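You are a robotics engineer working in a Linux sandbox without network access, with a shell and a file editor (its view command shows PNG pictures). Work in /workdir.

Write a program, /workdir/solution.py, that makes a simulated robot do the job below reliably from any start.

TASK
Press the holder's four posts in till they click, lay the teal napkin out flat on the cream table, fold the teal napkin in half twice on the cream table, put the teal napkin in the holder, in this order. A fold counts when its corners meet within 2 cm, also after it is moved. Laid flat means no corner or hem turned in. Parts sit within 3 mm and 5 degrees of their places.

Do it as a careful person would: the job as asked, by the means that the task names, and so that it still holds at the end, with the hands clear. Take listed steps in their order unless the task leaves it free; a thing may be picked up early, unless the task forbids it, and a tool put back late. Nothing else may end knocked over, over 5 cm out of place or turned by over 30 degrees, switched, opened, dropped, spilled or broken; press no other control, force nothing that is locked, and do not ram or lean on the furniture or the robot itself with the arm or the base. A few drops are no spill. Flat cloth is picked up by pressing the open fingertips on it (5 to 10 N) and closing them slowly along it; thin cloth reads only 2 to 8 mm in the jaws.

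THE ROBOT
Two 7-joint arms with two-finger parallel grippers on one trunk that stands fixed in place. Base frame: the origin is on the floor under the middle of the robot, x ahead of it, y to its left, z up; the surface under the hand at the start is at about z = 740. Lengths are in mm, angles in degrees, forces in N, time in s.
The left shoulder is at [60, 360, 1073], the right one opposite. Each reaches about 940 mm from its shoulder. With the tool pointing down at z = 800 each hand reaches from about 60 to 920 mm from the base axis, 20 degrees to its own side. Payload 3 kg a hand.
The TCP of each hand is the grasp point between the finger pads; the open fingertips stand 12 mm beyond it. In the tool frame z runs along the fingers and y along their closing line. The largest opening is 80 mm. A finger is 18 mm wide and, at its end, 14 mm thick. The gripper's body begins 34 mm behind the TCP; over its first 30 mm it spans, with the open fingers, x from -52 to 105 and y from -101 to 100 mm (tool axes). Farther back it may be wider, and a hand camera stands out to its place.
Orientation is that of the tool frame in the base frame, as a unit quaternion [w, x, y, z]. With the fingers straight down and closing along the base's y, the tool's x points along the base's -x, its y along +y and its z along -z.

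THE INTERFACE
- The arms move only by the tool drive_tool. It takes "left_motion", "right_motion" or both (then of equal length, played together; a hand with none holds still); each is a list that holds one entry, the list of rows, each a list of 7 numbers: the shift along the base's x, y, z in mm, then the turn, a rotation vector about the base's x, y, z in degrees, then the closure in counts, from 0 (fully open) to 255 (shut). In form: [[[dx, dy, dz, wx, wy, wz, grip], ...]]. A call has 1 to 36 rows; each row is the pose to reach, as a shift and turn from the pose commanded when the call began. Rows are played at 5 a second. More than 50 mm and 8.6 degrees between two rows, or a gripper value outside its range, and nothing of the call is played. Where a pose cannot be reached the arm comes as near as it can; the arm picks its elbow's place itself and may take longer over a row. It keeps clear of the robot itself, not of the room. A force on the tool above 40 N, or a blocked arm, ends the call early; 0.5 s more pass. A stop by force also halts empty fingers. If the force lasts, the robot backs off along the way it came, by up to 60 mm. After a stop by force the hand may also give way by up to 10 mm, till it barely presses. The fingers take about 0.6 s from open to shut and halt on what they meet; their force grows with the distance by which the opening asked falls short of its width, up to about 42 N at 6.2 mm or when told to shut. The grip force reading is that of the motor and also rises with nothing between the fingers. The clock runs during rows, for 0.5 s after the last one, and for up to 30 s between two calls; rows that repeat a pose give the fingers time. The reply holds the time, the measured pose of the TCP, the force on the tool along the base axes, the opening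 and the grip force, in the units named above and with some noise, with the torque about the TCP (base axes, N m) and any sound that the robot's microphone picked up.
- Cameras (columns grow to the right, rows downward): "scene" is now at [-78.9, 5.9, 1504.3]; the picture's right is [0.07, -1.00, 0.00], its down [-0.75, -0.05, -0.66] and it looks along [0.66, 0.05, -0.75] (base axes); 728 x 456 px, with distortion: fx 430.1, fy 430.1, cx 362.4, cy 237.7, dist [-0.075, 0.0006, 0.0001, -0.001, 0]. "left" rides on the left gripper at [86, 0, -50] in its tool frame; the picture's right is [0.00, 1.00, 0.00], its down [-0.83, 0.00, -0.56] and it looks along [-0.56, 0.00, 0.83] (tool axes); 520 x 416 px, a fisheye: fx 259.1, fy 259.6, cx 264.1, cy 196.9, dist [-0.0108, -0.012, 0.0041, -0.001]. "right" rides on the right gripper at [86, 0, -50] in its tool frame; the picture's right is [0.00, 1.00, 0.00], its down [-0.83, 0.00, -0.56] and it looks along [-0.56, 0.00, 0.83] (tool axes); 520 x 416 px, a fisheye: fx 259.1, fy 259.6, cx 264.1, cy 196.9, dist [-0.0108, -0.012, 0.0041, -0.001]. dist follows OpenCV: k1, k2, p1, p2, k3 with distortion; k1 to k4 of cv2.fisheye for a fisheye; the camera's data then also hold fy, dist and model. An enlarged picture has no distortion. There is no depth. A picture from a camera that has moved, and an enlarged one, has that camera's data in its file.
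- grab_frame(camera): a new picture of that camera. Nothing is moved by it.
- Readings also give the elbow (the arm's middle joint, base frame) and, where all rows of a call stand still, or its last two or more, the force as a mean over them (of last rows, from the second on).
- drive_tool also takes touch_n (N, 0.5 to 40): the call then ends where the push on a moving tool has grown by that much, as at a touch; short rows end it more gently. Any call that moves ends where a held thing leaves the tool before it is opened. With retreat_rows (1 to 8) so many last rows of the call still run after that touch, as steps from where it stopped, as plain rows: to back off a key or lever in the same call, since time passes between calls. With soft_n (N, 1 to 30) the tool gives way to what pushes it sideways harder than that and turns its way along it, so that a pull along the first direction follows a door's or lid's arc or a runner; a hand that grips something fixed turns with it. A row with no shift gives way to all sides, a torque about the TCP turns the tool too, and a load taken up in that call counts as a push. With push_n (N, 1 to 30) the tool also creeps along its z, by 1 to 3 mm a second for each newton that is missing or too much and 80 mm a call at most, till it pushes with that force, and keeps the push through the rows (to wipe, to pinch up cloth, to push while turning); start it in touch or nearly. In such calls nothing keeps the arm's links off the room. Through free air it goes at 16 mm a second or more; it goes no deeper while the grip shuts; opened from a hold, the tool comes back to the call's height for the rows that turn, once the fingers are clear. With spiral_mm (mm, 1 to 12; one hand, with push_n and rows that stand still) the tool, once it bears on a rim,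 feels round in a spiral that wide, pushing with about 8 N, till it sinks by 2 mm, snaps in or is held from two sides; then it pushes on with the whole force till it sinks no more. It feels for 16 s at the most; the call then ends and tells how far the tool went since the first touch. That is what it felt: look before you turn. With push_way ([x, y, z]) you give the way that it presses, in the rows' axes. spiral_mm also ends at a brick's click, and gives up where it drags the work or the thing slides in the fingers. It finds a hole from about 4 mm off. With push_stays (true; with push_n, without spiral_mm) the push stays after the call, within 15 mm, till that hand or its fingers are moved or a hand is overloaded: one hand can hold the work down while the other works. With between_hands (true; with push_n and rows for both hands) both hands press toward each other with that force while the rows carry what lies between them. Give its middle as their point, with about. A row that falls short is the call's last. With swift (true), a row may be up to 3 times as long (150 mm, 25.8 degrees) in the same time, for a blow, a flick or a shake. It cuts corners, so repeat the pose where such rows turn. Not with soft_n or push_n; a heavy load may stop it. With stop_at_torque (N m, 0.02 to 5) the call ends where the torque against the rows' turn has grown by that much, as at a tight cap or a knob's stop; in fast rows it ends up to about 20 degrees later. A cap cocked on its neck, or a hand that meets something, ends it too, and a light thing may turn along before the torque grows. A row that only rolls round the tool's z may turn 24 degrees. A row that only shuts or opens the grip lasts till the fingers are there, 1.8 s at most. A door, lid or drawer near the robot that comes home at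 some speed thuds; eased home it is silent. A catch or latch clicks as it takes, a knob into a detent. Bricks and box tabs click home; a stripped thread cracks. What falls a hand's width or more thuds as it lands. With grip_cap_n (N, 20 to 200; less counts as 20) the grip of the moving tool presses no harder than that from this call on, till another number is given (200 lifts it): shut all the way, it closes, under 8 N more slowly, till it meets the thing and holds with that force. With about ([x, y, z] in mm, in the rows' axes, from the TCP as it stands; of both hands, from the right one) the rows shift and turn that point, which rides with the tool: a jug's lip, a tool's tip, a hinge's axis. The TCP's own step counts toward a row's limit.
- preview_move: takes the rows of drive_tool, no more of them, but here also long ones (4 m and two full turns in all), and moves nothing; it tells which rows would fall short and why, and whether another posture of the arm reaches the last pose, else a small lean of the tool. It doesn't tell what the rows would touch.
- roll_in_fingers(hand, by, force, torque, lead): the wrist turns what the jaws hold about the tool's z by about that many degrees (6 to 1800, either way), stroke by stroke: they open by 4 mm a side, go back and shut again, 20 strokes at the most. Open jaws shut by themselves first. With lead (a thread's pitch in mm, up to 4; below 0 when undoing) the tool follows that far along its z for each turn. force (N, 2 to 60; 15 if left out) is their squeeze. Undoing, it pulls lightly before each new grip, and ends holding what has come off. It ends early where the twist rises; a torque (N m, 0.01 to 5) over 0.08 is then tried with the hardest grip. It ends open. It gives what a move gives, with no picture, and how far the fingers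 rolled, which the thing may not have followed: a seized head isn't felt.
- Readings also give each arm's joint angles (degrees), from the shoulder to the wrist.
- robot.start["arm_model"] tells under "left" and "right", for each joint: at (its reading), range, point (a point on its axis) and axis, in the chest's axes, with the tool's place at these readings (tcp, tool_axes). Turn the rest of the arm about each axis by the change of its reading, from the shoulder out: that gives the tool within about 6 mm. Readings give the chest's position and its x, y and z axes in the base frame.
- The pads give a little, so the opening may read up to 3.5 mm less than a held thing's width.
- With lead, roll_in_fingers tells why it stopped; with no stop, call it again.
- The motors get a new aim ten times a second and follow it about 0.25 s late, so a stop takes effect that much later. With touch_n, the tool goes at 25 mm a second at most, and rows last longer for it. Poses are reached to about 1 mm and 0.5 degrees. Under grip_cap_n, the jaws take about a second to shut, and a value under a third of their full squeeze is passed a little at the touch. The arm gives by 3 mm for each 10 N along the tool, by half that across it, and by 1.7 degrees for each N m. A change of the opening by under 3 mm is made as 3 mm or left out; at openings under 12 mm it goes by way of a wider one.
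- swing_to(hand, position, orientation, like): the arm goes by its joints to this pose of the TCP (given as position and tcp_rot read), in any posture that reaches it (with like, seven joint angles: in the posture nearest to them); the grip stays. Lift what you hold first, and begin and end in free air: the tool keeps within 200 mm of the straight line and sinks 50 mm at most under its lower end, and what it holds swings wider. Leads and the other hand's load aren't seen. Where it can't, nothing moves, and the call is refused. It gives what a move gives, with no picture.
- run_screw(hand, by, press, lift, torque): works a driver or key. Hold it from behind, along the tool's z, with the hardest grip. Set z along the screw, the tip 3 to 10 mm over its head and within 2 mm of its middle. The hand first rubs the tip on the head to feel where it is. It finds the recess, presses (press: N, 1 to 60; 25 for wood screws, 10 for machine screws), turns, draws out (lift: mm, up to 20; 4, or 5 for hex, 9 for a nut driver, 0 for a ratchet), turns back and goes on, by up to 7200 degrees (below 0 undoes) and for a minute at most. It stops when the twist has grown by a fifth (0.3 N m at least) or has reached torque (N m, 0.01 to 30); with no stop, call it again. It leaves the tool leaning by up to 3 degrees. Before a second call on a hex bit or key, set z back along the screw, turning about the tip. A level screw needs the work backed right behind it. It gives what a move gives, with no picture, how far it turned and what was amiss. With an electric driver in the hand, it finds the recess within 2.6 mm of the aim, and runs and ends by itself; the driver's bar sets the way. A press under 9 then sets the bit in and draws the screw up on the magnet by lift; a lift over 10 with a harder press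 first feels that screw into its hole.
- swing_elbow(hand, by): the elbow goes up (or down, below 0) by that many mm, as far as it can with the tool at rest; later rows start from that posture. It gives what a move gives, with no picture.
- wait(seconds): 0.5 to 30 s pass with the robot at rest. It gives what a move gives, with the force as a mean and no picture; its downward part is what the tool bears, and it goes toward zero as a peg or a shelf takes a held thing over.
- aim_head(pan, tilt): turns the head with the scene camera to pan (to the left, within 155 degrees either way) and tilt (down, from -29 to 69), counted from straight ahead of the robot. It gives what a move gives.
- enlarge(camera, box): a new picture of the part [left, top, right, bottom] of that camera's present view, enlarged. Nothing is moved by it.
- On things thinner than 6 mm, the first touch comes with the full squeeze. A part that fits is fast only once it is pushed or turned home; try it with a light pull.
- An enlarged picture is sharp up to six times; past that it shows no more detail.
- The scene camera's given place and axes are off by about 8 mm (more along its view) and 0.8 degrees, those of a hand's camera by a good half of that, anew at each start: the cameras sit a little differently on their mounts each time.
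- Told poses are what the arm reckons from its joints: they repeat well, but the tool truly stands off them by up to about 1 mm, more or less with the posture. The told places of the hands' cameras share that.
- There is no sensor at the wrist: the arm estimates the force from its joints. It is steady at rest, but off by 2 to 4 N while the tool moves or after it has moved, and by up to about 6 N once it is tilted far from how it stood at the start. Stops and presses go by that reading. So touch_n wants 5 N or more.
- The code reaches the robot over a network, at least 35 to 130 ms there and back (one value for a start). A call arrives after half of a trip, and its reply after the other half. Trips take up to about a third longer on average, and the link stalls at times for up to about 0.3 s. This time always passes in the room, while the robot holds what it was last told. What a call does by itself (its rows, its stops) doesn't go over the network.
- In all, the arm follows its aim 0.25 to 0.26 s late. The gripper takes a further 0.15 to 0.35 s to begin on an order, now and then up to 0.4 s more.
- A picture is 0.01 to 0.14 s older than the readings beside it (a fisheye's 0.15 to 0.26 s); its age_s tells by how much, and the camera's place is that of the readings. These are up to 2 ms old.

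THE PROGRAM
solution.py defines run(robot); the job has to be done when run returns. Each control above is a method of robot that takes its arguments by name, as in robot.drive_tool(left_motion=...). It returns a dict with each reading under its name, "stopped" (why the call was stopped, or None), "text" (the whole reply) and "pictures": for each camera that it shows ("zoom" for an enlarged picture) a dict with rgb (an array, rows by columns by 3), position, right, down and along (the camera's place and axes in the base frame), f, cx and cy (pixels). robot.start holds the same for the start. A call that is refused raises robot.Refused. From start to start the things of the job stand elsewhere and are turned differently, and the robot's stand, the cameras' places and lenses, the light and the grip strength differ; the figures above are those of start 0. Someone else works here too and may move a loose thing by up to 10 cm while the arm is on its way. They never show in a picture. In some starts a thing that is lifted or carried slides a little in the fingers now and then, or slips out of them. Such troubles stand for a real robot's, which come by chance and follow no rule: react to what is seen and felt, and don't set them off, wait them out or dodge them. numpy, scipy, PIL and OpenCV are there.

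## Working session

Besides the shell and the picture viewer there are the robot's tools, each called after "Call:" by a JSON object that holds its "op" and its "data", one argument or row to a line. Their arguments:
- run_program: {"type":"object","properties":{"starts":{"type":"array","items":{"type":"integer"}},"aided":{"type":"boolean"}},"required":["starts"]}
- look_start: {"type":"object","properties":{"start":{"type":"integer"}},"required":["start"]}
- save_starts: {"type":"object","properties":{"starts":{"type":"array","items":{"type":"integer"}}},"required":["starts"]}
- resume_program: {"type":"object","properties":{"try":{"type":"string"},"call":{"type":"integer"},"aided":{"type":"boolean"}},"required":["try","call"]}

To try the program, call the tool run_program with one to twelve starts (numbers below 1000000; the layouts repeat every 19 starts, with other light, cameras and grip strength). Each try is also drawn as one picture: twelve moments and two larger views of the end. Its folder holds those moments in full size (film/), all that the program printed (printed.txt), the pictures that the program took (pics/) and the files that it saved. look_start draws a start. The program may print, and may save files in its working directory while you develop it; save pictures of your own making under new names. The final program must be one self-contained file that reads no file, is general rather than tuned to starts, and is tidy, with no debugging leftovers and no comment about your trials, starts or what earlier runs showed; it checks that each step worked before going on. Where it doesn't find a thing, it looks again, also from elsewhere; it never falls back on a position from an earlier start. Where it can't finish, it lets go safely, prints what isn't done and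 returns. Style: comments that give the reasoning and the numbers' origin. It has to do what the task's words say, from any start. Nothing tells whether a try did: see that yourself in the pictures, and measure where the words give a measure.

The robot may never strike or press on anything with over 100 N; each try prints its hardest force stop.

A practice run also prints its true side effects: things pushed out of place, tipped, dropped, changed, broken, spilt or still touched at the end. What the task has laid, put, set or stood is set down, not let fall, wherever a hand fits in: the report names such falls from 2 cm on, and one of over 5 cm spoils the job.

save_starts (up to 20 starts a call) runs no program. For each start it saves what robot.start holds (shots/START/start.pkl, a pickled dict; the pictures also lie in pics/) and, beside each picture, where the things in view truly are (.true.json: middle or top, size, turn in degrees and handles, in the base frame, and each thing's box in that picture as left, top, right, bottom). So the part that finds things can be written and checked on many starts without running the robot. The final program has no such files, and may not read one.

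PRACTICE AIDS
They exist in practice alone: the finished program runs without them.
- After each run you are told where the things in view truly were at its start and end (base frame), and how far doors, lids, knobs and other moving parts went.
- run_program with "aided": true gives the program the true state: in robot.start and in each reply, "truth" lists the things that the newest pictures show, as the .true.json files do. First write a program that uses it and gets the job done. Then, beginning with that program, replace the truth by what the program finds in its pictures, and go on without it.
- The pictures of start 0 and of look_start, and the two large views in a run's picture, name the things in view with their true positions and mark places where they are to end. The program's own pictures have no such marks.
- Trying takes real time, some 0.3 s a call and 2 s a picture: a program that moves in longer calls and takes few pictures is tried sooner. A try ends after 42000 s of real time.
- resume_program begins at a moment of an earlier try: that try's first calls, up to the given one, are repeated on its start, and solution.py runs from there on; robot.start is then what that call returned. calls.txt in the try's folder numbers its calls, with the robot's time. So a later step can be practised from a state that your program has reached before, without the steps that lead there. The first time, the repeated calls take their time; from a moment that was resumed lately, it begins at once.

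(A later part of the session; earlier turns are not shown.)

```bash
cd /workdir && cat src/a_core.py
```

```text
import itertools
import math

import cv2
import numpy as np
from scipy import ndimage, optimize, spatial, stats
from scipy.spatial.transform import Rotation
import time, pickle, json  # DEV
np.set_printoptions(precision=1, suppress=True, linewidth=200)  # DEV
CAP = 1e9  # DEV
def log(*a): open("log.txt", "a").write(" ".join(str(x) for x in a) + "\n")  # DEV

# Lengths are in mm, angles in degrees, forces in N; places are in the base frame.

# ---- The robot, from its description ----
HANDS = ("left", "right")
OTHER = {"left": "right", "right": "left"}
SIDE = {"left": 1.0, "right": -1.0}
SHOULDER = {"left": np.array([60.0, 360.0, 1073.0]), "right": np.array([60.0, -360.0, 1073.0])}
DOWN = np.diag([-1.0, 1.0, -1.0])   # fingers down, hand camera toward the robot
UP = np.array([0.0, 0.0, 1.0])
FULL_OPEN = 80.0
TIP = 12.0                          # the fingertips stand this far beyond the TCP
FINGER = (18.0, 14.0)               # a fingertip's width and thickness
WRIST_BACK, WRIST_OFF = 207.0, 88.0  # the wrist's middle from the TCP (arm model)
UPPER_ARM, FOREARM = 327.0, 393.0   # (arm model)
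ELBOW_MAX_Y = 388.0                 # the elbow bulges by 95 mm, and the wall on the left may stand at 515
ARM_MAX, ARM_MIN = 690.0, 245.0     # shoulder to wrist: 719 stretched, 225 folded, less a margin
ROLL_RANGE = {"left": (-195.0, 105.0), "right": (-105.0, 195.0)}  # last joint, less 14 degrees
MAX_ROWS = 36

TABLE_Z = 740.0


class Trouble(Exception):
    """A step has failed in a way that trying again does not mend."""


# ---- Geometry ----

def unit(v):
    v = np.asarray(v, float)
    return v / max(np.linalg.norm(v), 1e-9)


def heading(deg):
    """The level unit vector at that angle from the base's x."""
    return np.array([math.cos(math.radians(deg)), math.sin(math.radians(deg))])


def angle_of(v):
    return math.degrees(math.atan2(v[1], v[0]))


def wrap(deg, period=360.0):
    return (deg + period / 2) % period - period / 2


def left_of(v):
    return np.array([-v[1], v[0]])


def at(xy, z):
    return np.array([xy[0], xy[1], z], float)


def dist(a, b):
    return float(np.linalg.norm(np.asarray(a, float) - np.asarray(b, float)))


def placed(points, pose):
    """Points of a thing's own plane in the base frame; its pose is (x, y, angle)."""
    u = heading(pose[2])
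    return np.asarray(pose[:2]) + np.asarray(points, float) @ np.array([u, left_of(u)])


def own_places(points, pose):
    """The other way round: places of the base frame in a thing's own plane."""
    return placed(np.asarray(points)[..., :2] - pose[:2], (0, 0, -pose[2]))


def rectangle(length, width):
    return np.array([[-1, -1], [1, -1], [1, 1], [-1, 1]]) * [length / 2, width / 2]


class Pose:
    """A tool pose: the TCP, a yaw about the vertical and a lean.

    At yaw 0 the hand camera looks along +x and the jaws close along y. The
    lean is a level vector: the fingers point that way by its length in degrees.
    Blending these numbers never winds the wrist the long way round.
    """

    def __init__(self, p, yaw=0.0, lean=(0.0, 0.0)):
        self.p, self.yaw, self.lean = np.array(p, float), float(yaw), np.array(lean, float)

    @property
    def rot(self):
        swing, turn = (cv2.Rodrigues(np.radians(v))[0] for v in ([self.lean[1], -self.lean[0], 0], [0, 0, self.yaw]))
        return swing @ turn @ DOWN

    def moved(self, shift):
        return Pose(self.p + shift, self.yaw, self.lean)

    @property
    def tilt(self):
        return float(self.lean @ heading(self.yaw))

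    def at_height(self, z):
        return Pose(at(self.p, z), self.yaw, self.lean)

    def blend(self, other, t):
        return Pose(self.p + t * (other.p - self.p), self.yaw + t * (other.yaw - self.yaw),
                    self.lean + t * (other.lean - self.lean))
    def __repr__(self): return f"<{self.p} yaw {self.yaw:.0f} lean {self.lean}>"  # DEV


def tilted(p, yaw, tilt):
    """A pose tilted about the jaws' closing line, so both fingertips stay level; above 0 the camera dips."""
    return Pose(p, yaw, tilt * heading(yaw))


def dip(tilt):
    """How far under the TCP a tilted finger's lowest edge lies."""
    return TIP * math.cos(math.radians(tilt)) + FINGER[0] / 2 * math.sin(math.radians(abs(tilt)))


def bearing(hand, p):
    """The direction from that hand's shoulder to a place."""
    return angle_of(np.asarray(p)[:2] - SHOULDER[hand][:2])


def wrist_of(hand, pose):
    z = pose.rot[:, 2]
    flange = pose.p - WRIST_BACK * z
    # The wrist's middle lies beside the tool's axis, toward the forearm, which comes from above.
    back = SHOULDER[hand] + 150.0 * UP - flange
    return flange + WRIST_OFF * unit(back - (back @ z) * z)


def elbow_of(hand, wrist):
    """The elbow stands in the arm's upright plane; a hand drawn in sends it back and outward."""
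    arm = wrist - SHOULDER[hand]
    length = np.linalg.norm(arm)
    rise = math.asin(arm[2] / length) + math.acos((UPPER_ARM ** 2 + length ** 2 - FOREARM ** 2) / (2 * UPPER_ARM * length))
    return SHOULDER[hand] + UPPER_ARM * at(math.cos(rise) * unit(arm[:2]), math.sin(rise))


def reaches(hand, pose, spare=0.0):
    """Whether the arm gets there with its last joint in range and its elbow off the wall on the left."""
    wrist, (low, high) = wrist_of(hand, pose), ROLL_RANGE[hand]
    if not (ARM_MIN + spare <= dist(wrist, SHOULDER[hand]) <= ARM_MAX - spare and low <= pose.yaw - bearing(hand, pose.p) <= high):
        return False
    # With the hand high and drawn in, the arm also swivels its elbow outward, by up to 50 mm.
    return hand == "right" or (elbow_of(hand, wrist)[1] < max(ELBOW_MAX_Y, wrist[1])
                               and dist(pose.p[:2], SHOULDER[hand][:2]) > np.interp(pose.p[2], (880, 900, 1000), (0, 300, 360)))


def wrist_bend(hand, pose):
    """The angle between forearm and fingers at a pose within reach."""
    wrist = wrist_of(hand, pose)
    return math.degrees(math.acos(unit(wrist - elbow_of(hand, wrist)) @ pose.rot[:, 2]))


# ---- Cameras ----

class View:
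    """A picture with its camera's place, corrected by a mount error (turn, shift in its axes)."""

    def __init__(self, picture, error=np.zeros(6)):
        self.picture, self.rgb = picture, picture["rgb"]
        told = np.array([picture["right"], picture["down"], picture["along"]], float).T
        told = Rotation.from_matrix(told).as_matrix()
        self.axes = told @ Rotation.from_rotvec(error[:3], degrees=True).as_matrix()
        self.eye = np.asarray(picture["position"], float) + told @ error[3:]
        self.focal = np.array([picture["f"], picture.get("fy", picture["f"])])
        self.middle = np.array([picture["cx"], picture["cy"]])
        self.size = np.array(self.rgb.shape[1::-1])

    def project(self, points):
        """The pixels of points (any shape ending in 3)."""
        c = (np.asarray(points, float) - self.eye) @ self.axes
        k, model = self.picture.get("dist"), self.picture.get("model")
        if model == "fisheye":
            r = np.maximum(np.hypot(c[..., 0], c[..., 1]), 1e-9)
            t = np.arctan2(r, c[..., 2])
            bent = t * (1 + k[0] * t ** 2 + k[1] * t ** 4 + k[2] * t ** 6 + k[3] * t ** 8)
            xy = c[..., :2] * (np.where(t < 1.5, bent, 9.0) / r)[..., None]
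        else:
            xy = c[..., :2] / np.maximum(c[..., 2:], 1.0)
            if model == "radial":
                x, y = np.clip(xy[..., 0], -1.5, 1.5), np.clip(xy[..., 1], -1.5, 1.5)
                r2 = x * x + y * y
                gain = 1 + k[0] * r2 + k[1] * r2 ** 2 + k[4] * r2 ** 3
                xy = np.stack([x * gain + 2 * k[2] * x * y + k[3] * (r2 + 2 * x * x),
                               y * gain + k[2] * (r2 + 2 * y * y) + 2 * k[3] * x * y], -1)
        return xy * self.focal + self.middle

    def rays(self, pixels):
        """Unit directions in the base frame through pixels (n by 2)."""
        xy = (np.asarray(pixels, float).reshape(-1, 1, 2) - self.middle) / self.focal
        k, model = self.picture.get("dist"), self.picture.get("model")
        if model == "fisheye":
            xy = cv2.fisheye.undistortPoints(xy, np.eye(3), np.asarray(k, float))
        elif model == "radial":
            xy = cv2.undistortPoints(xy, np.eye(3), np.asarray(k, float))
        d = np.c_[xy.reshape(-1, 2), np.ones(len(xy))] @ self.axes.T
        return d / np.linalg.norm(d, axis=1, keepdims=True)

    def on_level(self, pixels, z):
        """Where the rays through pixels meet the level plane at height z (n by 2)."""
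        d = self.rays(pixels)
        return (self.eye + d * ((z - self.eye[2]) / np.minimum(d[:, 2], -1e-3))[:, None])[:, :2]

    def sample(self, points, image=None):
        """The picture's values at points (rows by columns by 3); 0 outside the picture."""
        uv = self.project(points).astype(np.float32)
        return cv2.remap(self.rgb if image is None else image, uv[..., 0], uv[..., 1], cv2.INTER_LINEAR)


class Chart:
    """A level map seen from above, with x up and y to the left, `step` mm to a cell."""

    def __init__(self, centre, half, step):
        self.step = step
        self.origin = np.asarray(centre[:2], float) + half
        self.shape = tuple(np.round(np.ones(2) * 2 * half / step).astype(int) + 1)

    def places(self, cells):
        return self.origin - np.asarray(cells, float)[..., ::-1] * self.step

    def cells(self, places):
        """(column, row) of places."""
        return ((self.origin - np.asarray(places, float)[..., :2]) / self.step)[..., ::-1]

    def grid(self, z):
        rows, cols = np.indices(self.shape)
        return np.dstack([self.places(np.dstack([cols, rows])), np.full(self.shape, float(z))])

    def mask(self, polygon):
        out = np.zeros(self.shape, np.uint8)
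        cv2.fillPoly(out, [np.round(self.cells(polygon) * 16).astype(np.int32)], 1, shift=4)
        return out > 0


# ---- The robot's calls ----

class Rig:
    """Keeps the latest readings and turns poses into rows."""

    def __init__(self, robot):
        self.robot = robot
        self.now = dict(robot.start)
        self.opening = {h: self.width(h) if self.width(h) > 16 else 0.0 for h in HANDS}
        self.mount = {c: np.zeros(6) for c in ("scene",) + HANDS}
        self.clicks = 0

    def note(self, reply):
        self.now.update(reply)
        self.clicks += "snap" in str(reply.get("heard"))
        if reply.get("heard"): log("      heard", reply["heard"], self.now["time_s"])  # DEV
        if self.now["left_elbow"][1] > 410: log("      ELBOW", self.now["left_elbow"], self.pose("left"), self.now["left_joint angles"])  # DEV
        if self.now["time_s"] > CAP: raise SystemError("cap")  # DEV
        return reply

    def width(self, hand):
        return self.now[hand + "_width"]

    def force(self, hand):
        return np.array(self.now[hand + "_wrist_force"], float)

    def rot(self, hand):
        w, x, y, z = self.now[hand + "_tcp_rot"]
        return Rotation.from_quat([x, y, z, w]).as_matrix()

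    def pose(self, hand):
        rot, p = self.rot(hand), self.now[hand + "_position"]
        z = rot[:, 2]
        lean = unit(z[:2]) * math.degrees(math.acos(np.clip(-z[2], -1, 1)))
        yaw = angle_of((Pose(p, 0.0, lean).rot @ DOWN).T @ -rot[:, 0])
        middle = bearing(hand, p) + np.mean(ROLL_RANGE[hand])
        return Pose(p, middle + wrap(yaw - middle), lean)

    @staticmethod
    def rows(start, steps):
        """The rows for [(pose, opening), ...] from a start; their turns run on past half a turn."""
        rows, last = [], np.zeros(3)
        for pose, opening in steps:
            turn = Rotation.from_matrix(pose.rot @ start.rot.T).as_rotvec(degrees=True)
            last = min(turn, turn - 360 * unit(turn), key=lambda option: dist(option, last))
            rows.append([*map(float, pose.p - start.p), *map(float, last),
                         int(np.clip(round(255 * (1 - opening / FULL_OPEN)), 0, 255))])
        return rows

    def can_follow(self, way):
        """Whether the robot's own preview finds a list of {hand: pose} within reach and clear of itself."""
        motions = {hand + "_motion": [self.rows(self.pose(hand), [(poses[hand], 0) for poses in way])]
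                   for hand in way[0]}
        try:
            text = self.robot.preview_move(**motions)["text"]
        except self.robot.Refused:
            log("      preview refused")  # DEV
            return False
        if "fall short" in text: log("      preview", text.replace("\n", " | ")[:200])  # DEV
        return "fall short" not in text

    def play(self, steps, **options):
        """Plays {hand: [(pose, opening), ...]}; a stop ends it."""
        starts = {hand: self.pose(hand) for hand in steps}
        for first in range(0, len(next(iter(steps.values()))), MAX_ROWS):
            motions = {}
            for hand in steps:
                part = steps[hand][first:first + MAX_ROWS]
                motions[hand + "_motion"] = [self.rows(starts[hand], part)]
                starts[hand], self.opening[hand] = part[-1]
            reply = self.note(self.robot.drive_tool(**motions, **options))
            if reply["stopped"]:
                log("      stop:", reply["stopped"][:110], {h: self.pose(h) for h in steps})  # DEV
                break
        return reply

    def follow(self, ways, speed=200.0, opening=None, rest=0, **options):
        """Takes the hands through {hand: [poses]} together, starting and ending gently."""
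        ways = {h: [self.pose(h)] + list(w) for h, w in ways.items()}
        legs = len(next(iter(ways.values()))) - 1
        # Each leg's length in rows: five rows a second, at most 45 mm and 7.5 degrees a row.
        spans = [max(max(dist(w[i].p, w[i + 1].p) / min(speed / 5, 45.0),
                         math.hypot(w[i + 1].yaw - w[i].yaw, dist(w[i].lean, w[i + 1].lean)) / 7.0, 1e-3)
                     for w in ways.values()) for i in range(legs)]
        marks = np.r_[0.0, np.cumsum(spans)]
        count = math.ceil(marks[-1]) + (1 if marks[-1] > 1.5 else 0)
        steps = np.ones(count)
        steps[[0, -1]] = 0.5
        times = np.interp(np.cumsum(steps) / steps.sum() * marks[-1], marks, np.arange(legs + 1))
        rows = {}
        for hand, way in ways.items():
            gap = self.opening[hand] if opening is None else opening
            poses = [way[min(int(t), legs - 1)].blend(way[min(int(t), legs - 1) + 1], t - min(int(t), legs - 1))
                     for t in times]
            rows[hand] = [(pose, gap) for pose in poses + poses[-1:] * rest]
        return self.play(rows, **options)

    def go(self, goals, **options):
        return self.follow({h: [pose] for h, pose in goals.items()}, **options)

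    def set_jaws(self, hands, opening, rows=1, rest=2, **options):
        """Takes the jaws to that opening in so many rows, with the hands at rest."""
        return self.play({h: [(self.pose(h), w) for w in [*np.linspace(self.opening[h], opening, rows + 1)[1:]] + [opening] * rest]
                          for h in hands}, **options)

    def swing(self, hand, pose, joints):
        """Goes to a pose by the joints, to the posture nearest to those angles; by rows if that is refused."""
        x, y, z, w = map(float, Rotation.from_matrix(pose.rot).as_quat())
        try:
            self.note(self.robot.swing_to(hand=hand, position=pose.p.tolist(), orientation=[w, x, y, z],
                                          like=[float(angle) for angle in joints]))
        except self.robot.Refused:
            log("      swing refused")  # DEV
            self.go({hand: pose})

    def wait(self, seconds):
        return self.note(self.robot.wait(seconds=seconds))

    def look(self, camera):
        picture = self.note(self.robot.grab_frame(camera=camera))["pictures"][camera]
        return View(picture, self.mount[camera])

    def enlarge(self, view, points):
        """The part of the head's present view that holds these points, enlarged."""
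        pixels = view.project(points)
        box = np.r_[np.maximum(pixels.min(0), 0), np.minimum(pixels.max(0), view.size - 1)]
        reply = self.note(self.robot.enlarge(camera="scene", box=[int(v) for v in box]))
        return View(reply["pictures"]["zoom"], self.mount["scene"])
# DEV<


def devtruth(rig, name):
    t = rig.now.get("truth") or []
    t = t["things"] if isinstance(t, dict) else t
    return [(x.get("centre"), x.get("tilt"), x.get("yaw")) if "own_corners" not in x else (np.array(x["own_corners"]).astype(int).tolist(), x["lies_open"], x["top_z"]) for x in t if x["name"] == name]
# DEV>
```

```bash
cd /workdir && cat src/c_room.py; sed -n 240,268p src/g_napkin.py
```

```text
# ---- The work place ----

PARK = {"left": Pose([430.0, 380.0, 1250.0]), "right": Pose([430.0, -330.0, 1250.0])}  # out of the head's view
PARK_JOINTS = (0, -33, 0, 124, 0, 89, 0)
HEAD_AIMS = ((8, 44), (20, 52), (-8, 52), (8, 36))     # the first takes in the whole table
TRAVEL_Z = 890.0    # a carried post's foot then clears the other posts and the crumpled napkin (about 830)
POST_JAWS = 32.0    # leaves 9 mm a side round a post
HOLDER_GRIP_Z = 792.0   # the TCP at a seated post: the hand's body is then 13 mm over the others
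# The hand's body with its camera, and the wrist above it (tool axes), from the robot's description.
HAND_BODY = np.array([[x, y, z] for x, y in ((-40, -101), (-52, 0), (-40, 101), (40, 101), (110, 25), (110, -25), (40, -101))
                      for z in (-34, -100)] + [[-55, 0, -200], [55, 0, -200], [0, 55, -200], [0, -55, -200]], float)
HAND_BOXES = [((-40, -101, -100), (40, 101, -34)), ((-52, -30, -100), (110, 30, -34))]    # the same as two boxes


class Room:
    """What is known of the table and the rigid things on it, and safe ways round them."""

    def __init__(self, robot):
        self.rig = Rig(robot)
        self.cream = {}
        self.table = self.holder = self.block = None
        self.seated = set()     # the holder's holes that have their posts
        self.in_block = []      # the block's seats that may hold a post
        self.lane = 0.0         # the y along which the napkin is worked
        self.home = None        # where the holder stood before it was slid anywhere

    # -- moving --

    def wall_gap(self, pose):
        """How far the hand stays inside the table's edges at the walls, and 5 mm off the counter on its right."""
        own = own_places(pose.p + HAND_BODY @ pose.rot.T, self.table)
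        return min(*(np.array(TABLE_SIZE) / 2 - own.max(0)), TABLE_SIZE[1] / 2 + COUNTER_GAP - 5 + own[:, 1].min())

    def leeway(self, pose, jaws):
        """How far hand and fingers stay from the standing posts and from the holder's and the block's rims.

        These all rise from the table, so where a pose is clear, the way straight down to it is clear too.
        """
        posts = [*placed(HOLES, self.holder)[list(self.seated)], *placed(SEATS, self.block)[list(set(self.in_block))]]
        balls = [(*post, z, BALL_RADIUS) for post in posts
                 for z in np.linspace(HOLDER_Z, POST_FOOT_Z + POST_LENGTH - BALL_RADIUS, 7)]
        # The rims count from 4 mm under their tops, so that fingers may stand on those.
        boxes = placed(rectangle(HOLDER_SIDE, HOLDER_SIDE), self.holder), placed(rectangle(*BLOCK_SIZE), self.block)
        rims = np.vstack([np.linspace(box, np.roll(box, 1, 0), 30).reshape(-1, 2) for box in boxes])
        balls = np.vstack(balls + [np.c_[rims, np.tile([HOLDER_Z - 4, 0.0], (len(rims), 1))]])
        own = (balls[:, :3] - pose.p) @ pose.rot
        span = np.array([FINGER[0] / 2, jaws / 2 + FINGER[1] + 1])
        return min(np.min(np.linalg.norm(own - np.clip(own, low, high), axis=1) - balls[:, 3])
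                   for low, high in HAND_BOXES + [(at(-span, -34), at(span, TIP))])

    def clear(self, hand, pose, jaws):
        """Whether a hand may stand there: within reach, its body off walls and table, and 3 mm off the rigid things."""
        return (reaches(hand, pose) and self.wall_gap(pose) > 0 and min(pose.p[2] + HAND_BODY @ pose.rot[2]) > TABLE_Z + 12
                and (pose.p[2] > TRAVEL_Z or self.leeway(pose, jaws) > 3))

    def pose_at(self, hand, p, prefer=None, turns=range(-180, 181, 5), tilts=(0,), spare=0.0):
        """A pose at p that reach and walls allow, turned and tilted as little as may be; or None."""
        prefer = bearing(hand, p) if prefer is None else prefer
        for tilt in tilts:
            poses = [tilted(p, prefer + turn, tilt) for turn in turns]
            poses = [pose for pose in poses if reaches(hand, pose, spare) and self.wall_gap(pose) > -10]
            if poses:
                return min(poses, key=lambda pose: abs(pose.yaw - prefer) - 4 * min(self.wall_gap(pose), 10))
        return None

    def travel(self, hand, goal, height=TRAVEL_Z, **options):
        """Up, across and down to a pose. False if the hand was stopped or fell short."""
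        start = self.rig.pose(hand)
        way = [goal]
        if goal.p[2] < height:
            way.insert(0, goal.at_height(height))
        if start.p[2] < height - 3:
            way.insert(0, start.at_height(height))
        if dist(start.p[:2], goal.p[:2]) < 25 and abs(start.yaw - goal.yaw) < 10:
            way = [goal]
        reply = self.rig.follow({hand: way}, **options)
        self.mind_elbow(hand)
        return not reply["stopped"] and dist(self.rig.pose(hand).p, goal.p) < 8

    def mind_elbow(self, hand):
        """Untwists the left arm when its elbow, some 70 mm thick, strays toward the wall."""
        if hand == "left" and self.rig.now["left_elbow"][1] > self.table[1] + TABLE_SIZE[1] / 2 - 115:
            self.untwist(0.0)

    def untwist(self, inward):
        """Swivels the left elbow to so many degrees inward of its arm's upright plane."""
        pose, joints = self.rig.pose("left"), list(self.rig.now["left_joint angles"])
        joints[0], joints[2] = -bearing("left", pose.p) - inward, inward
        j = self.rig.now["left_joint angles"][2]  # DEV
        self.rig.swing("left", pose, joints)
        log("      untwist", j, self.rig.now["left_joint angles"][2])  # DEV

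    def park(self, hands=HANDS):
        """Takes the hands out of the head's view; by the joints, which also resets the elbows."""
        away = {h: self.rig.pose(h) for h in hands if dist(self.rig.pose(h).p, PARK[h].p) > 10}
        # Such a swing may sink by 50 mm.
        low = {h: pose.at_height(TRAVEL_Z + 55) for h, pose in away.items() if pose.p[2] < TRAVEL_Z + 50}
        if low:
            self.rig.go(low)
        for hand in away:
            self.rig.swing(hand, PARK[hand], PARK_JOINTS)

    def settle(self, hand, goal):
        """Takes out the millimetre or two by which a long move ends off its goal."""
        for _ in range(3):
            if dist(self.rig.pose(hand).p, goal.p) > 0.5:
                self.rig.go({hand: goal}, rest=1)

    # -- looking --

    def look_from(self, aim):
        """The head's view with that pan and tilt."""
        if dist(self.rig.now["head pan, tilt"], aim) > 1:
            self.rig.note(self.rig.robot.aim_head(pan=aim[0], tilt=aim[1]))
        return self.look("scene")

    def look_closely(self, outline):
        """An enlarged view from the head of that outline on the table."""
        return self.rig.enlarge(self.look("scene"), [at(p, TABLE_Z) for p in outline])

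    def look(self, camera):
        view = self.rig.look(camera)
        if camera not in self.cream:
            # Before the table is found: the part ahead of the robot that any table it works at covers.
            area = (placed(rectangle(450, 750), (675, 75, 0)) if self.table is None
                    else placed(rectangle(*TABLE_SIZE), self.table))
            self.cream[camera] = cream_of(view, area)
        return view

    def find_things(self):
        """Table, holder and block from the head's camera, turning the head if one is missing."""
        for aim in HEAD_AIMS:
            view, cream = self.look_from(aim), self.cream["scene"]
            table = find_table(view, cream)
            holder = None if table is None else find_holder(view, cream, table)
            block = None if holder is None else find_block(view, cream, table, holder)
            if block is not None:
                self.table, self.holder, self.block = table, holder, block
                return view
        raise Trouble("the table, the holder or the posts' block was not found")

    def survey(self):
        """Finds the things, and the cameras' mount errors from the holder's holes seen from several sides."""
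        self.park()
        scene = self.find_things()
        sightings = []

        def sight(camera, view):
            holder = find_holder(view, self.cream[camera], self.table)
            if holder is not None:
                holder[2] = self.holder[2] + wrap(holder[2] - self.holder[2], 90)
                if dist(holder[:2], self.holder[:2]) < 60:
                    sightings.extend((camera, view.picture, k, view.project(at(place, HOLDER_Z)))
                                     for k, place in holes_in(view, holder).items())

        sight("scene", self.rig.enlarge(scene, [at(p, HOLDER_Z) for p in placed(rectangle(400, 400), self.holder)]))
        for hand in HANDS:
            away = heading(bearing(hand, self.holder))
            short = max(0.0, dist(self.holder[:2], SHOULDER[hand][:2]) - 720)
            spot = self.holder[:2] - away * short
            spot[1] = max(spot[1], self.table[1] - TABLE_SIZE[1] / 2 + 150)
            for turn, z in ((40, 950), (-35, 1000), (-115, 1000)):
                self.travel(hand, Pose(at(spot, z), angle_of(away) + turn * SIDE[hand], away * min(short / 8, 15)), rest=1)
                sight(hand, self.look(hand))
            self.park([hand])
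        if min(sum(s[0] == camera for s in sightings) for camera in self.rig.mount) < 3:
            return False
        mounts, holder = fit_mounts(sightings, self.holder)
        self.rig.mount.update(mounts)
        self.find_things()
        if dist(holder[:2], self.holder[:2]) < 8:
            self.holder = holder
        return True

    def refind_holder(self, post=None):
        """The holder's pose anew from the head. Its holes keep their numbers, or go by a post's (number, place)."""
        self.park()
        for aim, loaded in itertools.product(HEAD_AIMS, (False, True)):
            holder = find_holder(self.look_from(aim), self.cream["scene"], self.table, loaded)
            if holder is not None:
                angle = self.holder[2]
                if post and min(dist(hole, post[1]) for hole in placed(HOLES, holder)) < 15:
                    angle += wrap(angle_of(post[1] - holder[:2]) - angle_of(HOLES[post[0]]) - angle)
                self.holder = np.r_[holder[:2], angle + wrap(holder[2] - angle, 90)]
                return
        raise Trouble("the holder is no longer to be seen")

    def refind_block(self):
        """The block's pose anew from the head, unless the closer look before still agrees with that."""
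        self.park()
        block = find_block(self.look_from(HEAD_AIMS[0]), self.cream["scene"], self.table, self.holder)
        if block is not None and dist(block[:2], self.block[:2]) > 18:
            self.block = np.r_[block[:2], self.block[2] + wrap(block[2] - self.block[2], 180)]

    def grip_post(self, hand, pose, foot_z):
        """Shuts the jaws on the upright post near that pose, after a last look; False if it isn't there."""
        self.travel(hand, pose.at_height(foot_z + POST_LENGTH + 47), opening=POST_JAWS, rest=1)
        place, score = find_upright_post(self.look(hand), self.cream[hand], pose.p, foot_z, 16.0)
        if score < POST_SEEN:
            return False
        pose = Pose(at(place, pose.p[2]), pose.yaw, pose.lean)
        above = pose.at_height(foot_z + POST_LENGTH + TIP + 6)
        self.rig.go({hand: above})
        self.settle(hand, above)
        self.rig.go({hand: pose}, touch_n=8)
        if self.rig.pose(hand).p[2] < above.p[2] - 15:     # past the post's top, so it is between the fingers
            self.settle(hand, pose)
            self.rig.set_jaws([hand], 0.0, rows=2)
        log("  grip", hand, pose, "w", self.rig.width(hand), "t", self.rig.now["time_s"])  # DEV
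        if not self.holds_post(hand):
            self.let_go_post(hand)
        return self.holds_post(hand)

    def holds_post(self, hand):
        return abs(self.rig.width(hand) - 2 * POST_RADIUS) < 3.0

    def let_go_post(self, hand):
        self.rig.set_jaws([hand], POST_JAWS, rows=3)
        self.rig.go({hand: self.rig.pose(hand).at_height(TRAVEL_Z)}, speed=150)

    def slide_holder(self, goal, near=10.0, square=5.0):
        """Slides the holder by a seated post to within `near` mm and `square` degrees of a pose."""
        self.refind_holder()
        for _ in range(6 if len(self.seated) > 1 else 2):     # by one post it can hardly be turned
            self.home = self.holder if self.home is None else self.home
            log("  slide: holder", self.holder, "goal", goal, devtruth(self.rig, "napkin holder"), "t", self.rig.now["time_s"])  # DEV
            if dist(self.holder[:2], goal[:2]) < near and abs(self.holder[2] - goal[2]) < square:
                return True
            move = next(filter(None, (self.holder_move(hand, self.holder + part * (goal - self.holder))
                                      for part in (1.0, 0.5) for hand in HANDS[::-1])), None)
            if move is None:
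                return False
            (hand, k, start, end), post = move, None
            if self.grip_post(hand, start, POST_FOOT_Z):
                self.rig.go({hand: end}, speed=60)
                log("    slid", start, end, self.rig.force(hand), self.rig.now[hand + "_ft_torque"])  # DEV
                post = (k, self.rig.pose(hand).p[:2]) if self.holds_post(hand) else None
                self.let_go_post(hand)
            self.refind_holder(post)
        return False

    def holder_move(self, hand, goal):
        """(hand, a post's number, pose at that post, pose at its goal), or None.

        A round post turns in the jaws under about 0.25 N m, so the one is taken about which the
        table's friction has the least moment: in line with the shift, or off it to suit the turn.
        """
        shift, turn = goal[:2] - self.holder[:2], goal[2] - self.holder[2]
        spin = 103.0 ** 2 * math.radians(turn)      # friction acts 103 mm from such a square's middle on average

        def moment(k):
            arms = [placed(HOLES[k], pose) - pose[:2] for pose in (self.holder, goal)]
            return max(abs(spin - left_of(arm) @ shift) for arm in arms)

        for k in sorted(self.seated, key=moment):
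            here, there = (at(placed(HOLES[k], pose), HOLDER_GRIP_Z) for pose in (self.holder, goal))
            for swing in sorted(range(-100, 101, 10), key=abs):
                yaw = bearing(hand, here) + swing - turn / 2
                ends = Pose(here, yaw), Pose(there, yaw + turn)
                if all(reaches(hand, pose, 5.0) and self.wall_gap(pose) > 5 for pose in ends):
                    return (hand, k, *ends)
        return None

    def sight_block(self):
        """Takes the block's exact pose from close by, True if it could; if it has been moved, the head finds it again."""
        for _ in range(3):
            spot = at(self.block, 915.0)
            spot[1] = min(spot[1], self.table[1] + TABLE_SIZE[1] / 2 - 115)
            spot[:2] = within_reach("left", spot, 750.0)
            along = wrap(self.block[2], 180)
            pose = self.pose_at("left", spot, along, tilts=(0, -15))
            if pose is not None and self.travel("left", pose, rest=1):
                view, cream = self.look("left"), self.cream["left"]
                # Its last place is tried first, since the hand's shadow by the wall looks like beech.
                rough = refine_block(view, cream, self.block, 0.55)
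                rough = find_block(view, cream, self.table, self.holder) if rough is None else rough
                if rough is not None:
                    rough[2] = self.block[2] + wrap(rough[2] - self.block[2], 180)
                    exact = refine_block(view, cream, rough, 0.3)
                    near = dist(rough[:2], self.block[:2]) < 40
                    self.block = rough if exact is None else exact
                    if exact is not None and near:
                        return True
                    continue
            self.refind_block()
        return False

    def level_at(self, p):
        """The height of what lies under a place: the holder's top or the table's."""
        outline = placed(rectangle(HOLDER_SIDE, HOLDER_SIDE), self.holder).astype(np.float32)
        return HOLDER_Z if cv2.pointPolygonTest(outline, (float(p[0]), float(p[1])), False) > 0 else TABLE_Z

    def bare_table(self):
        """A chart, and its cells of table that bear neither the block nor the napkin."""
        chart, view = Chart(self.table, np.array([360.0, 510.0]), 5.0), self.look("scene")
        teal = view.sample(chart.grid(TABLE_Z + 1), tints(view, self.cream["scene"]))[..., 0] < -0.15
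        return chart, (chart.mask(placed(rectangle(*TABLE_SIZE), self.table)) & ~(teal & seen(view, chart.grid(TABLE_Z)))
                       & ~chart.mask(placed(rectangle(*BLOCK_SIZE), self.block)))

    def open_spot(self, radius):
        """A place that both hands reach, with bare table for up to that radius round it."""
        chart, bare = self.bare_table()
        bare &= ~chart.mask(placed(rectangle(HOLDER_SIDE, HOLDER_SIDE), self.holder))
        space, places = ndimage.distance_transform_edt(bare) * chart.step, chart.grid(0)[..., :2]
        for hand in HANDS:
            span = np.linalg.norm(places - SHOULDER[hand][:2], axis=-1)
            space[(span > 740) | (span < 430)] = 0
        score = np.minimum(space, radius) - 0.02 * np.linalg.norm(places - self.holder[:2], axis=-1)
        return places[np.unravel_index(score.argmax(), score.shape)]


def within_reach(hand, p, radius):
    """The level place nearest to p that lies within that radius of the hand's shoulder."""
    out = np.asarray(p[:2]) - SHOULDER[hand][:2]
    return SHOULDER[hand][:2] + unit(out) * min(np.linalg.norm(out), radius)
            way = 1 if ((left.place + right.place) / 2 - outline.middle) @ heading(angle) > 0 else -1
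            whole = outline.wholeness(left.place, right.place) if 315 < span < 390 else 0.0
            moves.append((worth + 4 * whole, "tips", pinches, way))
            if whole > 0.5 and all(tip.opening < 122 for tip in (left, right)):
                rakes = {hand: hem_pinch(tip.place, -way * heading(angle), -SIDE[hand] * heading(angle + 90))
                         for hand, tip in zip(HANDS, (left, right))}
                moves.append((worth + 3 + 8 * whole, "hem", rakes, way))

        def rank(move):     # a pinch that has left the cloth where it was is not worth making again and again
            repeats = sum(hand in move[2] and dist(place, move[2][hand].place) < 12 for hand, place in self.tried[-12:])
            return repeats - move[0] - 0.6 * self.chance.random()

        return sorted(moves, key=rank)

    def spread(self, outline, grip, pinches, way):
        """Takes the napkin up by those pinches, draws it taut and lays it down; False if no way is found."""
        hands, lane, high = self.hands, self.room.lane, TOUCH_Z + LAYS[grip][1] + 35
        # A single tip is drawn aslant, so that it and the corner that trails each come to lie on one hand's side.
        ahead, middle = heading(130) if grip == "tip" else way * heading(0), np.array([600.0, lane])

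        def end(hold):
            if way < 0:
                return np.array([self.hem_x + 20 * (grip != "hem"), lane + 160 * (grip == "tip")])
            reach = SHOULDER["right"][0] + math.sqrt(LOW_REACH ** 2 - (lane - hold.gap / 2 - SHOULDER["right"][1]) ** 2)
            return np.array([min(reach, max(815, self.near + 400), self.far - 125), lane])

        def lift(hold):
            return hold.lift_way(middle, high)
```

```bash
cd /workdir && python3 - <<'E'
import re
p='src/g_napkin.py'; s=open(p).read()
a=s.index("        flawed = [doubt and not is_sound(k)"); b=s.index("    def lay_flat(self):")
s=s[:a]+'''        flawed, scraped = [doubt and not is_sound(k) for k, doubt in enumerate(doubtful)], [False] * 4
        while outline and any(flawed):
            # Hem k ends at corner k: the near one, the right one and so on. Of equal needs, the least turn wins.
            needs = {k: int(flawed[k - 1]) + int(flawed[k]) for k in (0, 3, 1, 2) if not scraped[k]}
            if not any(needs.values()):
                return None
            hem = max(needs, key=needs.get)
            if hem == 0:
                # The brush is for what is turned in on top; it comes second, as it would set the crease of a tuck.
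                outline, scraped[0] = self.scrape(outline), True
                for k in (0, 3):
                    flawed[k] = bool(outline) and flawed[k] and not is_sound(k, True)
            else:
                way = -1 if hem == 1 else 1
                outline, flawed, scraped = self.turn(outline, way), list(np.roll(flawed, way)), list(np.roll(scraped, way))
        return outline and self.see("mended")

'''+s[b:]
open(p,'w').write(s)
E
cat /tmp/mk.sh; cat /tmp/r.sh; cat /tmp/flow.py; cat /tmp/m1.py; sed -n 1,30p src/z48.py
```

```text
#!/bin/bash
# usage: mk.sh STATE_RUN helper.py <<< body
cd /workdir; { cat src/$2; cat; } > src/z99.py; python3 src/build.py z99.py state=$1
#!/bin/bash
cd /workdir; r=$(ls -d runs/* | tail -1); r=${r#runs/}; date; echo $r; grep -v "slide\|holder \[\|post \[\|grip right\|slid \|shift\|ends" runs/$r/log.txt | sed 's/<.*> off/off/; s/| open/|/' | cut -c1-220; [ -n "$1" ] && python3 /tmp/v3.py ${2:-4} $r:$1
import sys,glob,re
for r in sorted(glob.glob(f'/workdir/runs/{sys.argv[1]}_*'),key=lambda r:int(r.split('start')[1])):
    out=[]
    for l in open(r+'/log.txt'):
        l=l.rstrip()
        if l.startswith('posts done'): out.append('P%d'%float(l.split()[-1]))
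        elif l.startswith(' move'): out.append({'tip':'1','tips':'2','hem':'H'}[l.split()[1]]+('+' if l.split()[2]=='1' else ''))
        elif l.startswith(' scrape'): out.append('sc')
        elif l.startswith(' turn'): out.append('tu')
        elif l.startswith('  no glide'): out.append('NOGLIDE')
        elif l.startswith('  lost'): out.append('LOST')
        elif l.startswith('  no '): out.append(l.split()[1].upper()+'?')
        elif 'stop:' in l and ('above' in l or 'blocked' in l or 'over 40' in l): out.append('!')
        elif l.startswith('SEE'): t=l.split()[-1]
        elif l.startswith('FLAT'): out.append('FLAT'+t)
        elif l.startswith('  #fold_first'):
            import numpy as np
            C=np.array(eval(l[l.index('[['):])); D=np.linalg.norm(C[:,None]-C,axis=2)+999*np.eye(4); out.append('F1=%d'%D.min(1).max())
        elif l.startswith('  #fold_second'): out.append('F2='+l.split()[2])
        elif l.startswith('  #loaded'): out.append('L='+l.split()[2])
        elif l.startswith('  #'): out.append(l.split()[0][1:]+'='+l.split()[2])
        elif l.startswith(' misfit'): out.append('(m%s)'%l.split()[1])
    print(r.split('start')[1],' '.join(out),'t',t)
o=n.see()
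for want in ("hem","tips","tip"):
    print(want,any(n.spread(o,want,p,w) for _,g,p,w in n.moves(o) if g==want))
print(bool(n.scrape(o)),bool(n.turn(o,1)),bool(n.turn(o,-1)))
m.POINTED,P=10,m.POINTED; print(n.mend(o,[0,1,0,0])); m.POINTED=P
o=n.lay_flat(); n.fold_first(o)
rb.cloth=(np.r_[n.spot,30],372,192); o=n.see(); print(n.strip_misfit(o)); n.fold_second(o)
rb.cloth=(np.r_[n.spot-78*m.heading(30),30],188,192); o=n.see(); print(n.square_misfit(o)); print(n.put_in_holder(o))
def gp(n,tag,a=None):
    rig=n.rig; rig.look('scene'); C=corners(rig); a=heading(SLANT+90) if a is None else a
    F=np.array([at(a,0),at(left_of(a),0),UP]); log('  ##'+tag,'max',round(max(dist(a,b) for a in C for b in C)),[(F@(c-at(C[0],740))).round().astype(int).tolist() for c in C],'t',rig.now['time_s'])
def rel(n,tag,pic=False):
    rig=n.rig; v=rig.look('scene'); C=corners(rig); H=n.hands
    hold=Hold(H.poses()); F=np.array([at(heading(hold.angle),0),at(heading(hold.angle+90),0),UP])
    log('  @'+tag,'max',round(max(dist(a,b) for a in C for b in C)),[rig.width(h) for h in H.pinches],[(F@(c-rig.pose('left').p)).round().astype(int).tolist() for c in C])
    if pic:
        P=[p.p for p in H.poses().values()]+list(C)
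        keep(n.room,'p',rig.enlarge(v,[p+[a,b,0] for p in P for a in (-60,60) for b in (-60,60)]))
def to_hang(n,o):
    class Stop(Exception): pass
    H=n.hands; carry=H.carry
    def c(way,speed,rest=1):
        carry(way,speed,rest); raise Stop
    H.carry=c
    try: n.fold_second(o)
    except Stop: return True
    finally: H.carry=carry
def lay(n,tag,marks,origin,angle,speed=90,pic=False):
    """marks: (s, v, z, lean)"""
    H=n.hands; hold=Hold(H.poses()); a=heading(angle); W=[]
    for s,v,z,lean in marks:
        P=hold.poses(origin+s*a+v*left_of(a),TOUCH_Z+z,angle)
        if not P: return log('no pose',tag,s,z)
        if lean: P={h:Pose(p.p,p.yaw,p.lean+(lean-p.lean@a)*a) for h,p in P.items()}
        W.append(P)
    up=hold.poses(hold.middle,TOUCH_Z+205,hold.angle)
    if not n.rig.can_follow([up]+W): return log('preview no',tag)
    H.carry([up,W[0]],150,rest=6); rel(n,'   hang',pic); H.carry(W[1:],speed,rest=3); rel(n,tag,pic)
```

```bash
cd /workdir && sed -n 380,468p src/d_posts.py; grep -n "def find_holder" -A42 src/b_vision.py
```

```text
        for _ in range(3):
            if self.clicked() or not self.room.holds_post(hand):
                return
            self.push_down(hand, 12)    # down to the catch
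            grip = self.rig.pose(hand)
            if self.clicked():
                return
            # The hard push goes on the ball: in a grip the post would jam, as the arm gives sideways.
            home = Pose(at(grip.p, POST_FOOT_Z + POST_LENGTH + TIP), grip.yaw)
            self.rig.set_jaws([hand], POST_JAWS, rows=3)
            self.rig.follow({hand: [grip.at_height(home.p[2] + 16), home.moved(16 * UP)]}, speed=100)
            self.rig.set_jaws([hand], 0.0)
            self.rig.go({hand: home.moved(-3 * UP)}, touch_n=7)
            if self.rig.pose(hand).p[2] > home.p[2] - 2:    # else there is no post under the fingers
                self.push_down(hand, 30)
            self.rig.go({hand: home.moved(16 * UP)}, speed=100)
            if not self.clicked():      # it is wedged aslant
                self.rig.set_jaws([hand], POST_JAWS)
                self.rig.go({hand: grip}, touch_n=8)
                self.regrip_crosswise(hand, self.rig.pose(hand))

    def insert(self, hand, hole):
        """Presses the held post into that hole; True once it has clicked."""
        self.clicks = self.rig.clicks
        for _ in range(2):
            pose = self.pose_over(hand, placed(HOLES[hole], self.room.holder), HOLDER_Z, self.rig.pose(hand).tilt)
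            if pose is None or not self.room.holds_post(hand):
                return False
            pose = self.aim(hand, pose)
            if pose is None:
                self.room.refind_holder()
                continue
            if self.room.holds_post(hand) and self.set_in(hand, pose):
                self.press_home(hand)
            if self.clicked():
                self.room.let_go_post(hand)
                self.room.seated.add(hole)
                self.fumbles, self.uncovered = 0, False
            else:
                self.lift(hand)
            break
        return self.clicked()

    def reached_by(self, hand, hole, tilt=0.0):
        place = placed(HOLES[hole], self.room.holder)
        return all(self.pose_over(hand, place, HOLDER_Z + lift, t, spare=5.0) for lift in (0, 60) for t in (0.0, tilt))

    def draw_near(self, empty):
        """Slides the holder over open table to where the left hand reaches the most of those holes."""
        room = self.room
        room.park()
        chart, bare = room.bare_table()
        turn = (0, 0, room.holder[2])
        outline = Chart((0, 0), 200.0, chart.step).mask(placed(rectangle(HOLDER_SIDE, HOLDER_SIDE), turn))
        places = np.vstack([room.holder[:2], chart.grid(0)[ndimage.binary_erosion(bare, outline)][:, :2]])
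        beyond = sum(np.linalg.norm(places + hole - SHOULDER["left"][:2], axis=1) > 735 for hole in placed(HOLES[empty], turn))
        best = np.argmin(1000 * beyond + np.linalg.norm(places - room.holder[:2], axis=1))
        if best:
            room.slide_holder(np.r_[places[best], room.holder[2]], 25, 45)

    def next_hole(self):
        """The farthest empty hole within reach. Only the left hand reaches the block, so it saves a change of hands."""
        room = self.room
        for hands in (HANDS[:1], HANDS, HANDS, HANDS):
            empty = sorted(set(range(4)) - room.seated, key=lambda k: -dist(placed(HOLES[k], room.holder), SHOULDER["left"][:2]))
            for hand, hole in itertools.product(hands, empty):
                if self.reached_by(hand, hole):
                    return hole
            if len(hands) == 2:     # 620 mm from the shoulder, every hole lies within the 765 that a hand reaches upright
                room.slide_holder(np.r_[within_reach("right", room.holder, 620.0), room.holder[2]], 20, 20)
            elif room.seated and not self.loose:
                self.draw_near(empty)
        raise Trouble("a hole of the holder is out of reach")

    def run(self):
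        for _ in range(28):     # a post takes one round, two if it changes hands, more if it slips
            hole = self.next_hole()
            hand = self.take_loose(hole) if self.loose else self.take_from_block()
            if hand is None:
                continue
            self.loose = not (self.reached_by(hand, hole, self.rig.pose(hand).tilt) and self.insert(hand, hole))
            if len(self.room.seated) == 4:
                self.room.in_block = []
                return
            if self.loose and self.room.holds_post(hand):
                self.stand(hand)
            if not self.loose and hand == "right":
                self.room.park([hand])
        raise Trouble("a post was lost or would not go in")
121:def find_holder(view, cream, table, loaded=False):
122-    """The holder's pose, or None. Glare gives parts of it the table's tint, so its outline decides.
123-
124-    With `loaded`, the napkin may cover half of it.
125-    """
126-    chart = Chart(table, np.array([370.0, 520.0]), 3.0)
127-    grid = chart.grid(HOLDER_Z - 5)
128-    t = tints(view, cream)
129-    wood = np.clip(np.minimum(t[..., 0] / 0.2, 0.2 - t[..., 2] / 0.4), 0, 1) + loaded * 0.5 * (t[..., 0] < -0.15)
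130-    score = view.sample(grid, wood.astype(np.float32)) * (seen(view, grid) & chart.mask(placed(rectangle(*TABLE_SIZE), table)))
131-    pose, share = best_rectangle(chart, score, (HOLDER_SIDE,) * 2, np.arange(-45.0, 45.0, 2.0), 20.0)
132-    if share < 0.3:
133-        return None
134-    outline = np.clip((t[..., 0] - 0.6 * t[..., 2]) / 0.5, 0, 1) * (t[..., 0] > -0.1)
135-    pose, counts = fit_box(view, outline, pose, (HOLDER_SIDE,) * 2, HOLDER_Z, (28.0, 12.0, 8.0), 4.0, t[..., 2])
136-    log("   holder", pose, round(share, 2), counts)  # DEV
137-    return pose if min(counts[0] + counts[2], counts[1] + counts[3]) >= 20 else None
138-
139-
140-def find_hole(view, guess, reach):
141-    """The middle of the dark hole within `reach` of a guess, or None."""
142-    if not seen(view, at(guess, HOLDER_Z), 12):
143-        return None
144-    chart = Chart(guess, reach + 15.0, 0.5)
145-    light = np.log(view.sample(chart.grid(HOLDER_Z)).astype(np.float32).mean(2) + 6.0)
146-    radius = np.hypot(*(np.indices((51, 51)) - 25)) * chart.step
147-    disc, ring = radius < HOLE_RADIUS - 1, (radius > HOLE_RADIUS + 1.5) & (radius < 12.5)
148-    contrast = cv2.filter2D(light, -1, (ring / ring.sum() - disc / disc.sum()).astype(np.float32))
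149-    contrast[np.linalg.norm(chart.grid(0)[..., :2] - guess[:2], axis=-1) > reach] = 0
150-    _, value, _, cell = cv2.minMaxLoc(contrast)
151-    if value < 0.25:
152-        return None
153-    # The rim is where it gets lighter outward; a circle through it is not misled by a shiny bottom.
154-    spokes = np.array([heading(a) for a in range(0, 360, 12)])
155-    steps = np.arange(3.0, 11.6, 0.25)
156-    rays = chart.places(cell) + spokes[:, None] * steps[:, None]
157-    profile = view.sample(np.dstack([rays, np.full(rays.shape[:2], HOLDER_Z)]), view.rgb.astype(np.float32)).mean(2)
158-    rim = rays[np.arange(len(spokes)), ndimage.gaussian_filter1d(profile, 3.0, order=1, mode="nearest").argmax(1)]
159-    fit = optimize.least_squares(lambda c: np.linalg.norm(rim - c[:2], axis=1) - c[2],
160-                                 [*chart.places(cell), HOLE_RADIUS], loss="cauchy", f_scale=0.4)
161-    return fit.x[:2] if abs(fit.x[2] - HOLE_RADIUS) < 1.3 and np.median(np.abs(fit.fun)) < 0.7 else None
162-
163-
```

```bash
cd /workdir && cat > src/h_main.py <<'E'
# ---- The job ----

def press_posts(room):
    if not (room.survey() or room.survey()):
        raise Trouble("the holder's holes could not be made out")
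    Posts(room).run()
    log("posts done", room.rig.now["time_s"])  # DEV


def stow_napkin(room):
    Napkin(room).run()


def tidy_up(room):
    """Slides the holder back to where it stood, and takes the hands clear."""
    if room.home is not None and not (room.slide_holder(room.home) or room.holder_at(room.home, 40.0, 25.0)):
        raise Trouble("it would not slide there")
    room.park()


def attempt(room, step, undone):
    """True if the step gets done; else it tells what is left undone, and the hands let go."""
    try:
        step(room)
        return True
    except (Trouble, room.rig.robot.Refused) as trouble:
        print(f"Not done: {undone} ({trouble}).")
        log("TROUBLE", trouble)  # DEV
        room.let_go()
        return False


def run(robot):
    room = Room(robot)
    if attempt(room, press_posts, "pressing all four posts in, and the napkin's steps"):
        attempt(room, stow_napkin, "folding the napkin and putting it in the holder")
    attempt(room, tidy_up, "putting the holder back in its place")
    n = Napkin(room); o = n.see("end", HOLDER_Z + 6); gaps(room.rig, "end", heading(0)); log(" end", n.is_loaded(o), room.holder, room.home)  # DEV
E
python3 - <<'E'
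p='/workdir/src/c_room.py'; s=open(p).read()
s=s.replace('''            if dist(self.holder[:2], goal[:2]) < near and abs(self.holder[2] - goal[2]) < square:
                return True
''','''            if self.holder_at(goal, near, square):
                return True
''')
s=s.replace('''    def slide_holder(self, goal, near=10.0, square=5.0):
''','''    def holder_at(self, goal, near, square):
        return dist(self.holder[:2], goal[:2]) < near and abs(self.holder[2] - goal[2]) < square

    def slide_holder(self, goal, near=10.0, square=5.0):
''')
s=s.replace('''    def settle(self, hand, goal):
''','''    def let_go(self):
        """Lowers what the hands hold till it touches, opens the jaws and takes the hands clear."""
        holding = [hand for hand in HANDS if self.rig.opening[hand] == 0 and self.rig.width(hand) > EMPTY_JAWS]
        for hands in filter(None, [holding] + [[hand] for hand in holding]):
            self.rig.go({hand: self.rig.pose(hand).at_height(TABLE_Z + TIP + 8) for hand in hands}, speed=40, touch_n=8)
        for hand in holding:
            self.rig.set_jaws([hand], POST_JAWS, rows=3)
        self.park()

    def settle(self, hand, goal):
''')
open(p,'w').write(s)
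p='/workdir/src/a_core.py'; s=open(p).read()
s=s.replace('''FULL_OPEN = 80.0
''','''FULL_OPEN = 80.0
EMPTY_JAWS = 0.9                    # shut on nothing, they read about 0.7
''')
open(p,'w').write(s)
p='/workdir/src/f_cloth.py'; s=open(p).read()
s=s.replace('''HOLDING = (0.9, 14.0)       # one layer reads about 1.8 in the jaws, a ridge of several up to 12; empty ones 0.7
''','''FULL_JAWS = 14.0            # one layer reads about 1.8 in the jaws, a ridge of several up to 12
''').replace("HOLDING[0] < self.rig.width(hand) < HOLDING[1]","EMPTY_JAWS < self.rig.width(hand) < FULL_JAWS")
open(p,'w').write(s)
p='/workdir/src/g_napkin.py'; s=open(p).read()
s=s.replace('''            left_behind = teal_in(self.room.look("left"), self.room.cream["left"], patch).mean()
            log("  left behind", round(left_behind, 2))  # DEV
''','''            view = self.room.look("left")
            left_behind = teal_in(view, self.room.cream["left"], patch).mean()
            keep(self.room, "behind", view, "left"); SAVED[-1]["patch"] = patch; log("  left behind", round(left_behind, 2))  # DEV
''').replace("level_grid(rim + across, -line, ahead, (4, 16), (-8, 8))","level_grid(rim + across, -line, ahead, (-2, 8), (-5, 5))")
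s=s.replace("        return outline if misfit(outline) < PASSABLE else None\n","        if misfit(outline) < (24 if fold == self.fold_first else 30): return outline  # DEV\n        return outline if misfit(outline) < PASSABLE else None\n")
open(p,'w').write(s)
E
grep -n HOLDING src/[a-y]_*.py; python3 src/build.py z0.py && timeout 500 python3 /tmp/mock.py /tmp/m1.py 2>&1 | tail -12
/tmp/mk.sh 121_start60 z48.py <<'E'
def run(robot):
    room=Room(robot); restore(room); n=Napkin(room); o=n.see('strip'); o=n.halve(o,n.fold_second,n.square_misfit); log(n.put_in_holder(o))
    attempt(room, tidy_up, "putting the holder back in its place")
    o = n.see("end", HOLDER_Z + 6); gaps(room.rig, "end", heading(0)); log(" end", n.is_loaded(o), room.holder, room.home)
E
```

```text
2699 lines
hem True
tips True
tip True
True True True
None
21.237579345703125
3.9495849609375
False
2808 lines
```

Call:
{"op": "resume_program", "data": {
  "try": "121_start60",
  "call": 391,
  "aided": true
}}

```text
start 60: the program ran to its end; ended at 969 s after 229 calls; force stops 1, the hardest at 55 N; side effects: none; picture: runs/139_start60/film.png
truly, at the start (base frame, mm): napkin holder middle [489.0, -147.0, 749.0], turned 110.0 degrees; beech post middle [389.0, 413.0, 778.0], turned -105.0 degrees; beech post middle [437.0, 400.0, 778.0], turned -105.0 degrees; beech post middle [486.0, 388.0, 778.0], turned -105.0 degrees; beech post middle [534.0, 375.0, 778.0], turned -105.0 degrees; teal napkin middle [570.0, 210.0, 763.0], its own corners [[502.0, 184.0, 741.0], [620.0, 111.0, 742.0], [523.0, 213.0, 777.0], [482.0, 322.0, 741.0]], 18% lying open; cream table top [620.0, 70.0, 740.0], turned -90.0 degrees; holder top [489.0, -147.0, 758.0], turned 110.0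 degrees; drilled block middle [462.0, 394.0, 749.0], turned -105.0 degrees
truly, at the end (base frame, mm): napkin holder middle [536.0, -315.0, 749.0], turned 90.0 degrees; beech post middle [536.0, -437.0, 779.0], turned -165.0 degrees; beech post middle [536.0, -193.0, 779.0], turned -155.0 degrees; beech post middle [414.0, -315.0, 779.0], turned -169.0 degrees; beech post middle [658.0, -315.0, 779.0], turned -150.0 degrees; teal napkin middle [547.0, -315.0, 762.0], its own corners [[480.0, -213.0, 759.0], [452.0, -234.0, 759.0], [449.0, -229.0, 760.0], [445.0, -249.0, 765.0]], 26% lying open; cream table top [620.0, 70.0, 740.0], turned -90.0 degrees; holder top [536.0, -315.0, 758.0], turned 90.0 degrees; drink can ring pull middle [553.0, -573.0, 1024.0], turned to -0.0 degrees (shut 0.0, open 100.0); drink can middle [548.0, -570.0, 968.0], turned -120.0 degrees
truly, parts that move: drink can ring pull turns from 0 (shut) to 100 (open) degrees: -0 at the start, -0 to -0 on the way, -0 at the end
Not done: putting the holder back in its place (it would not slide there).
```

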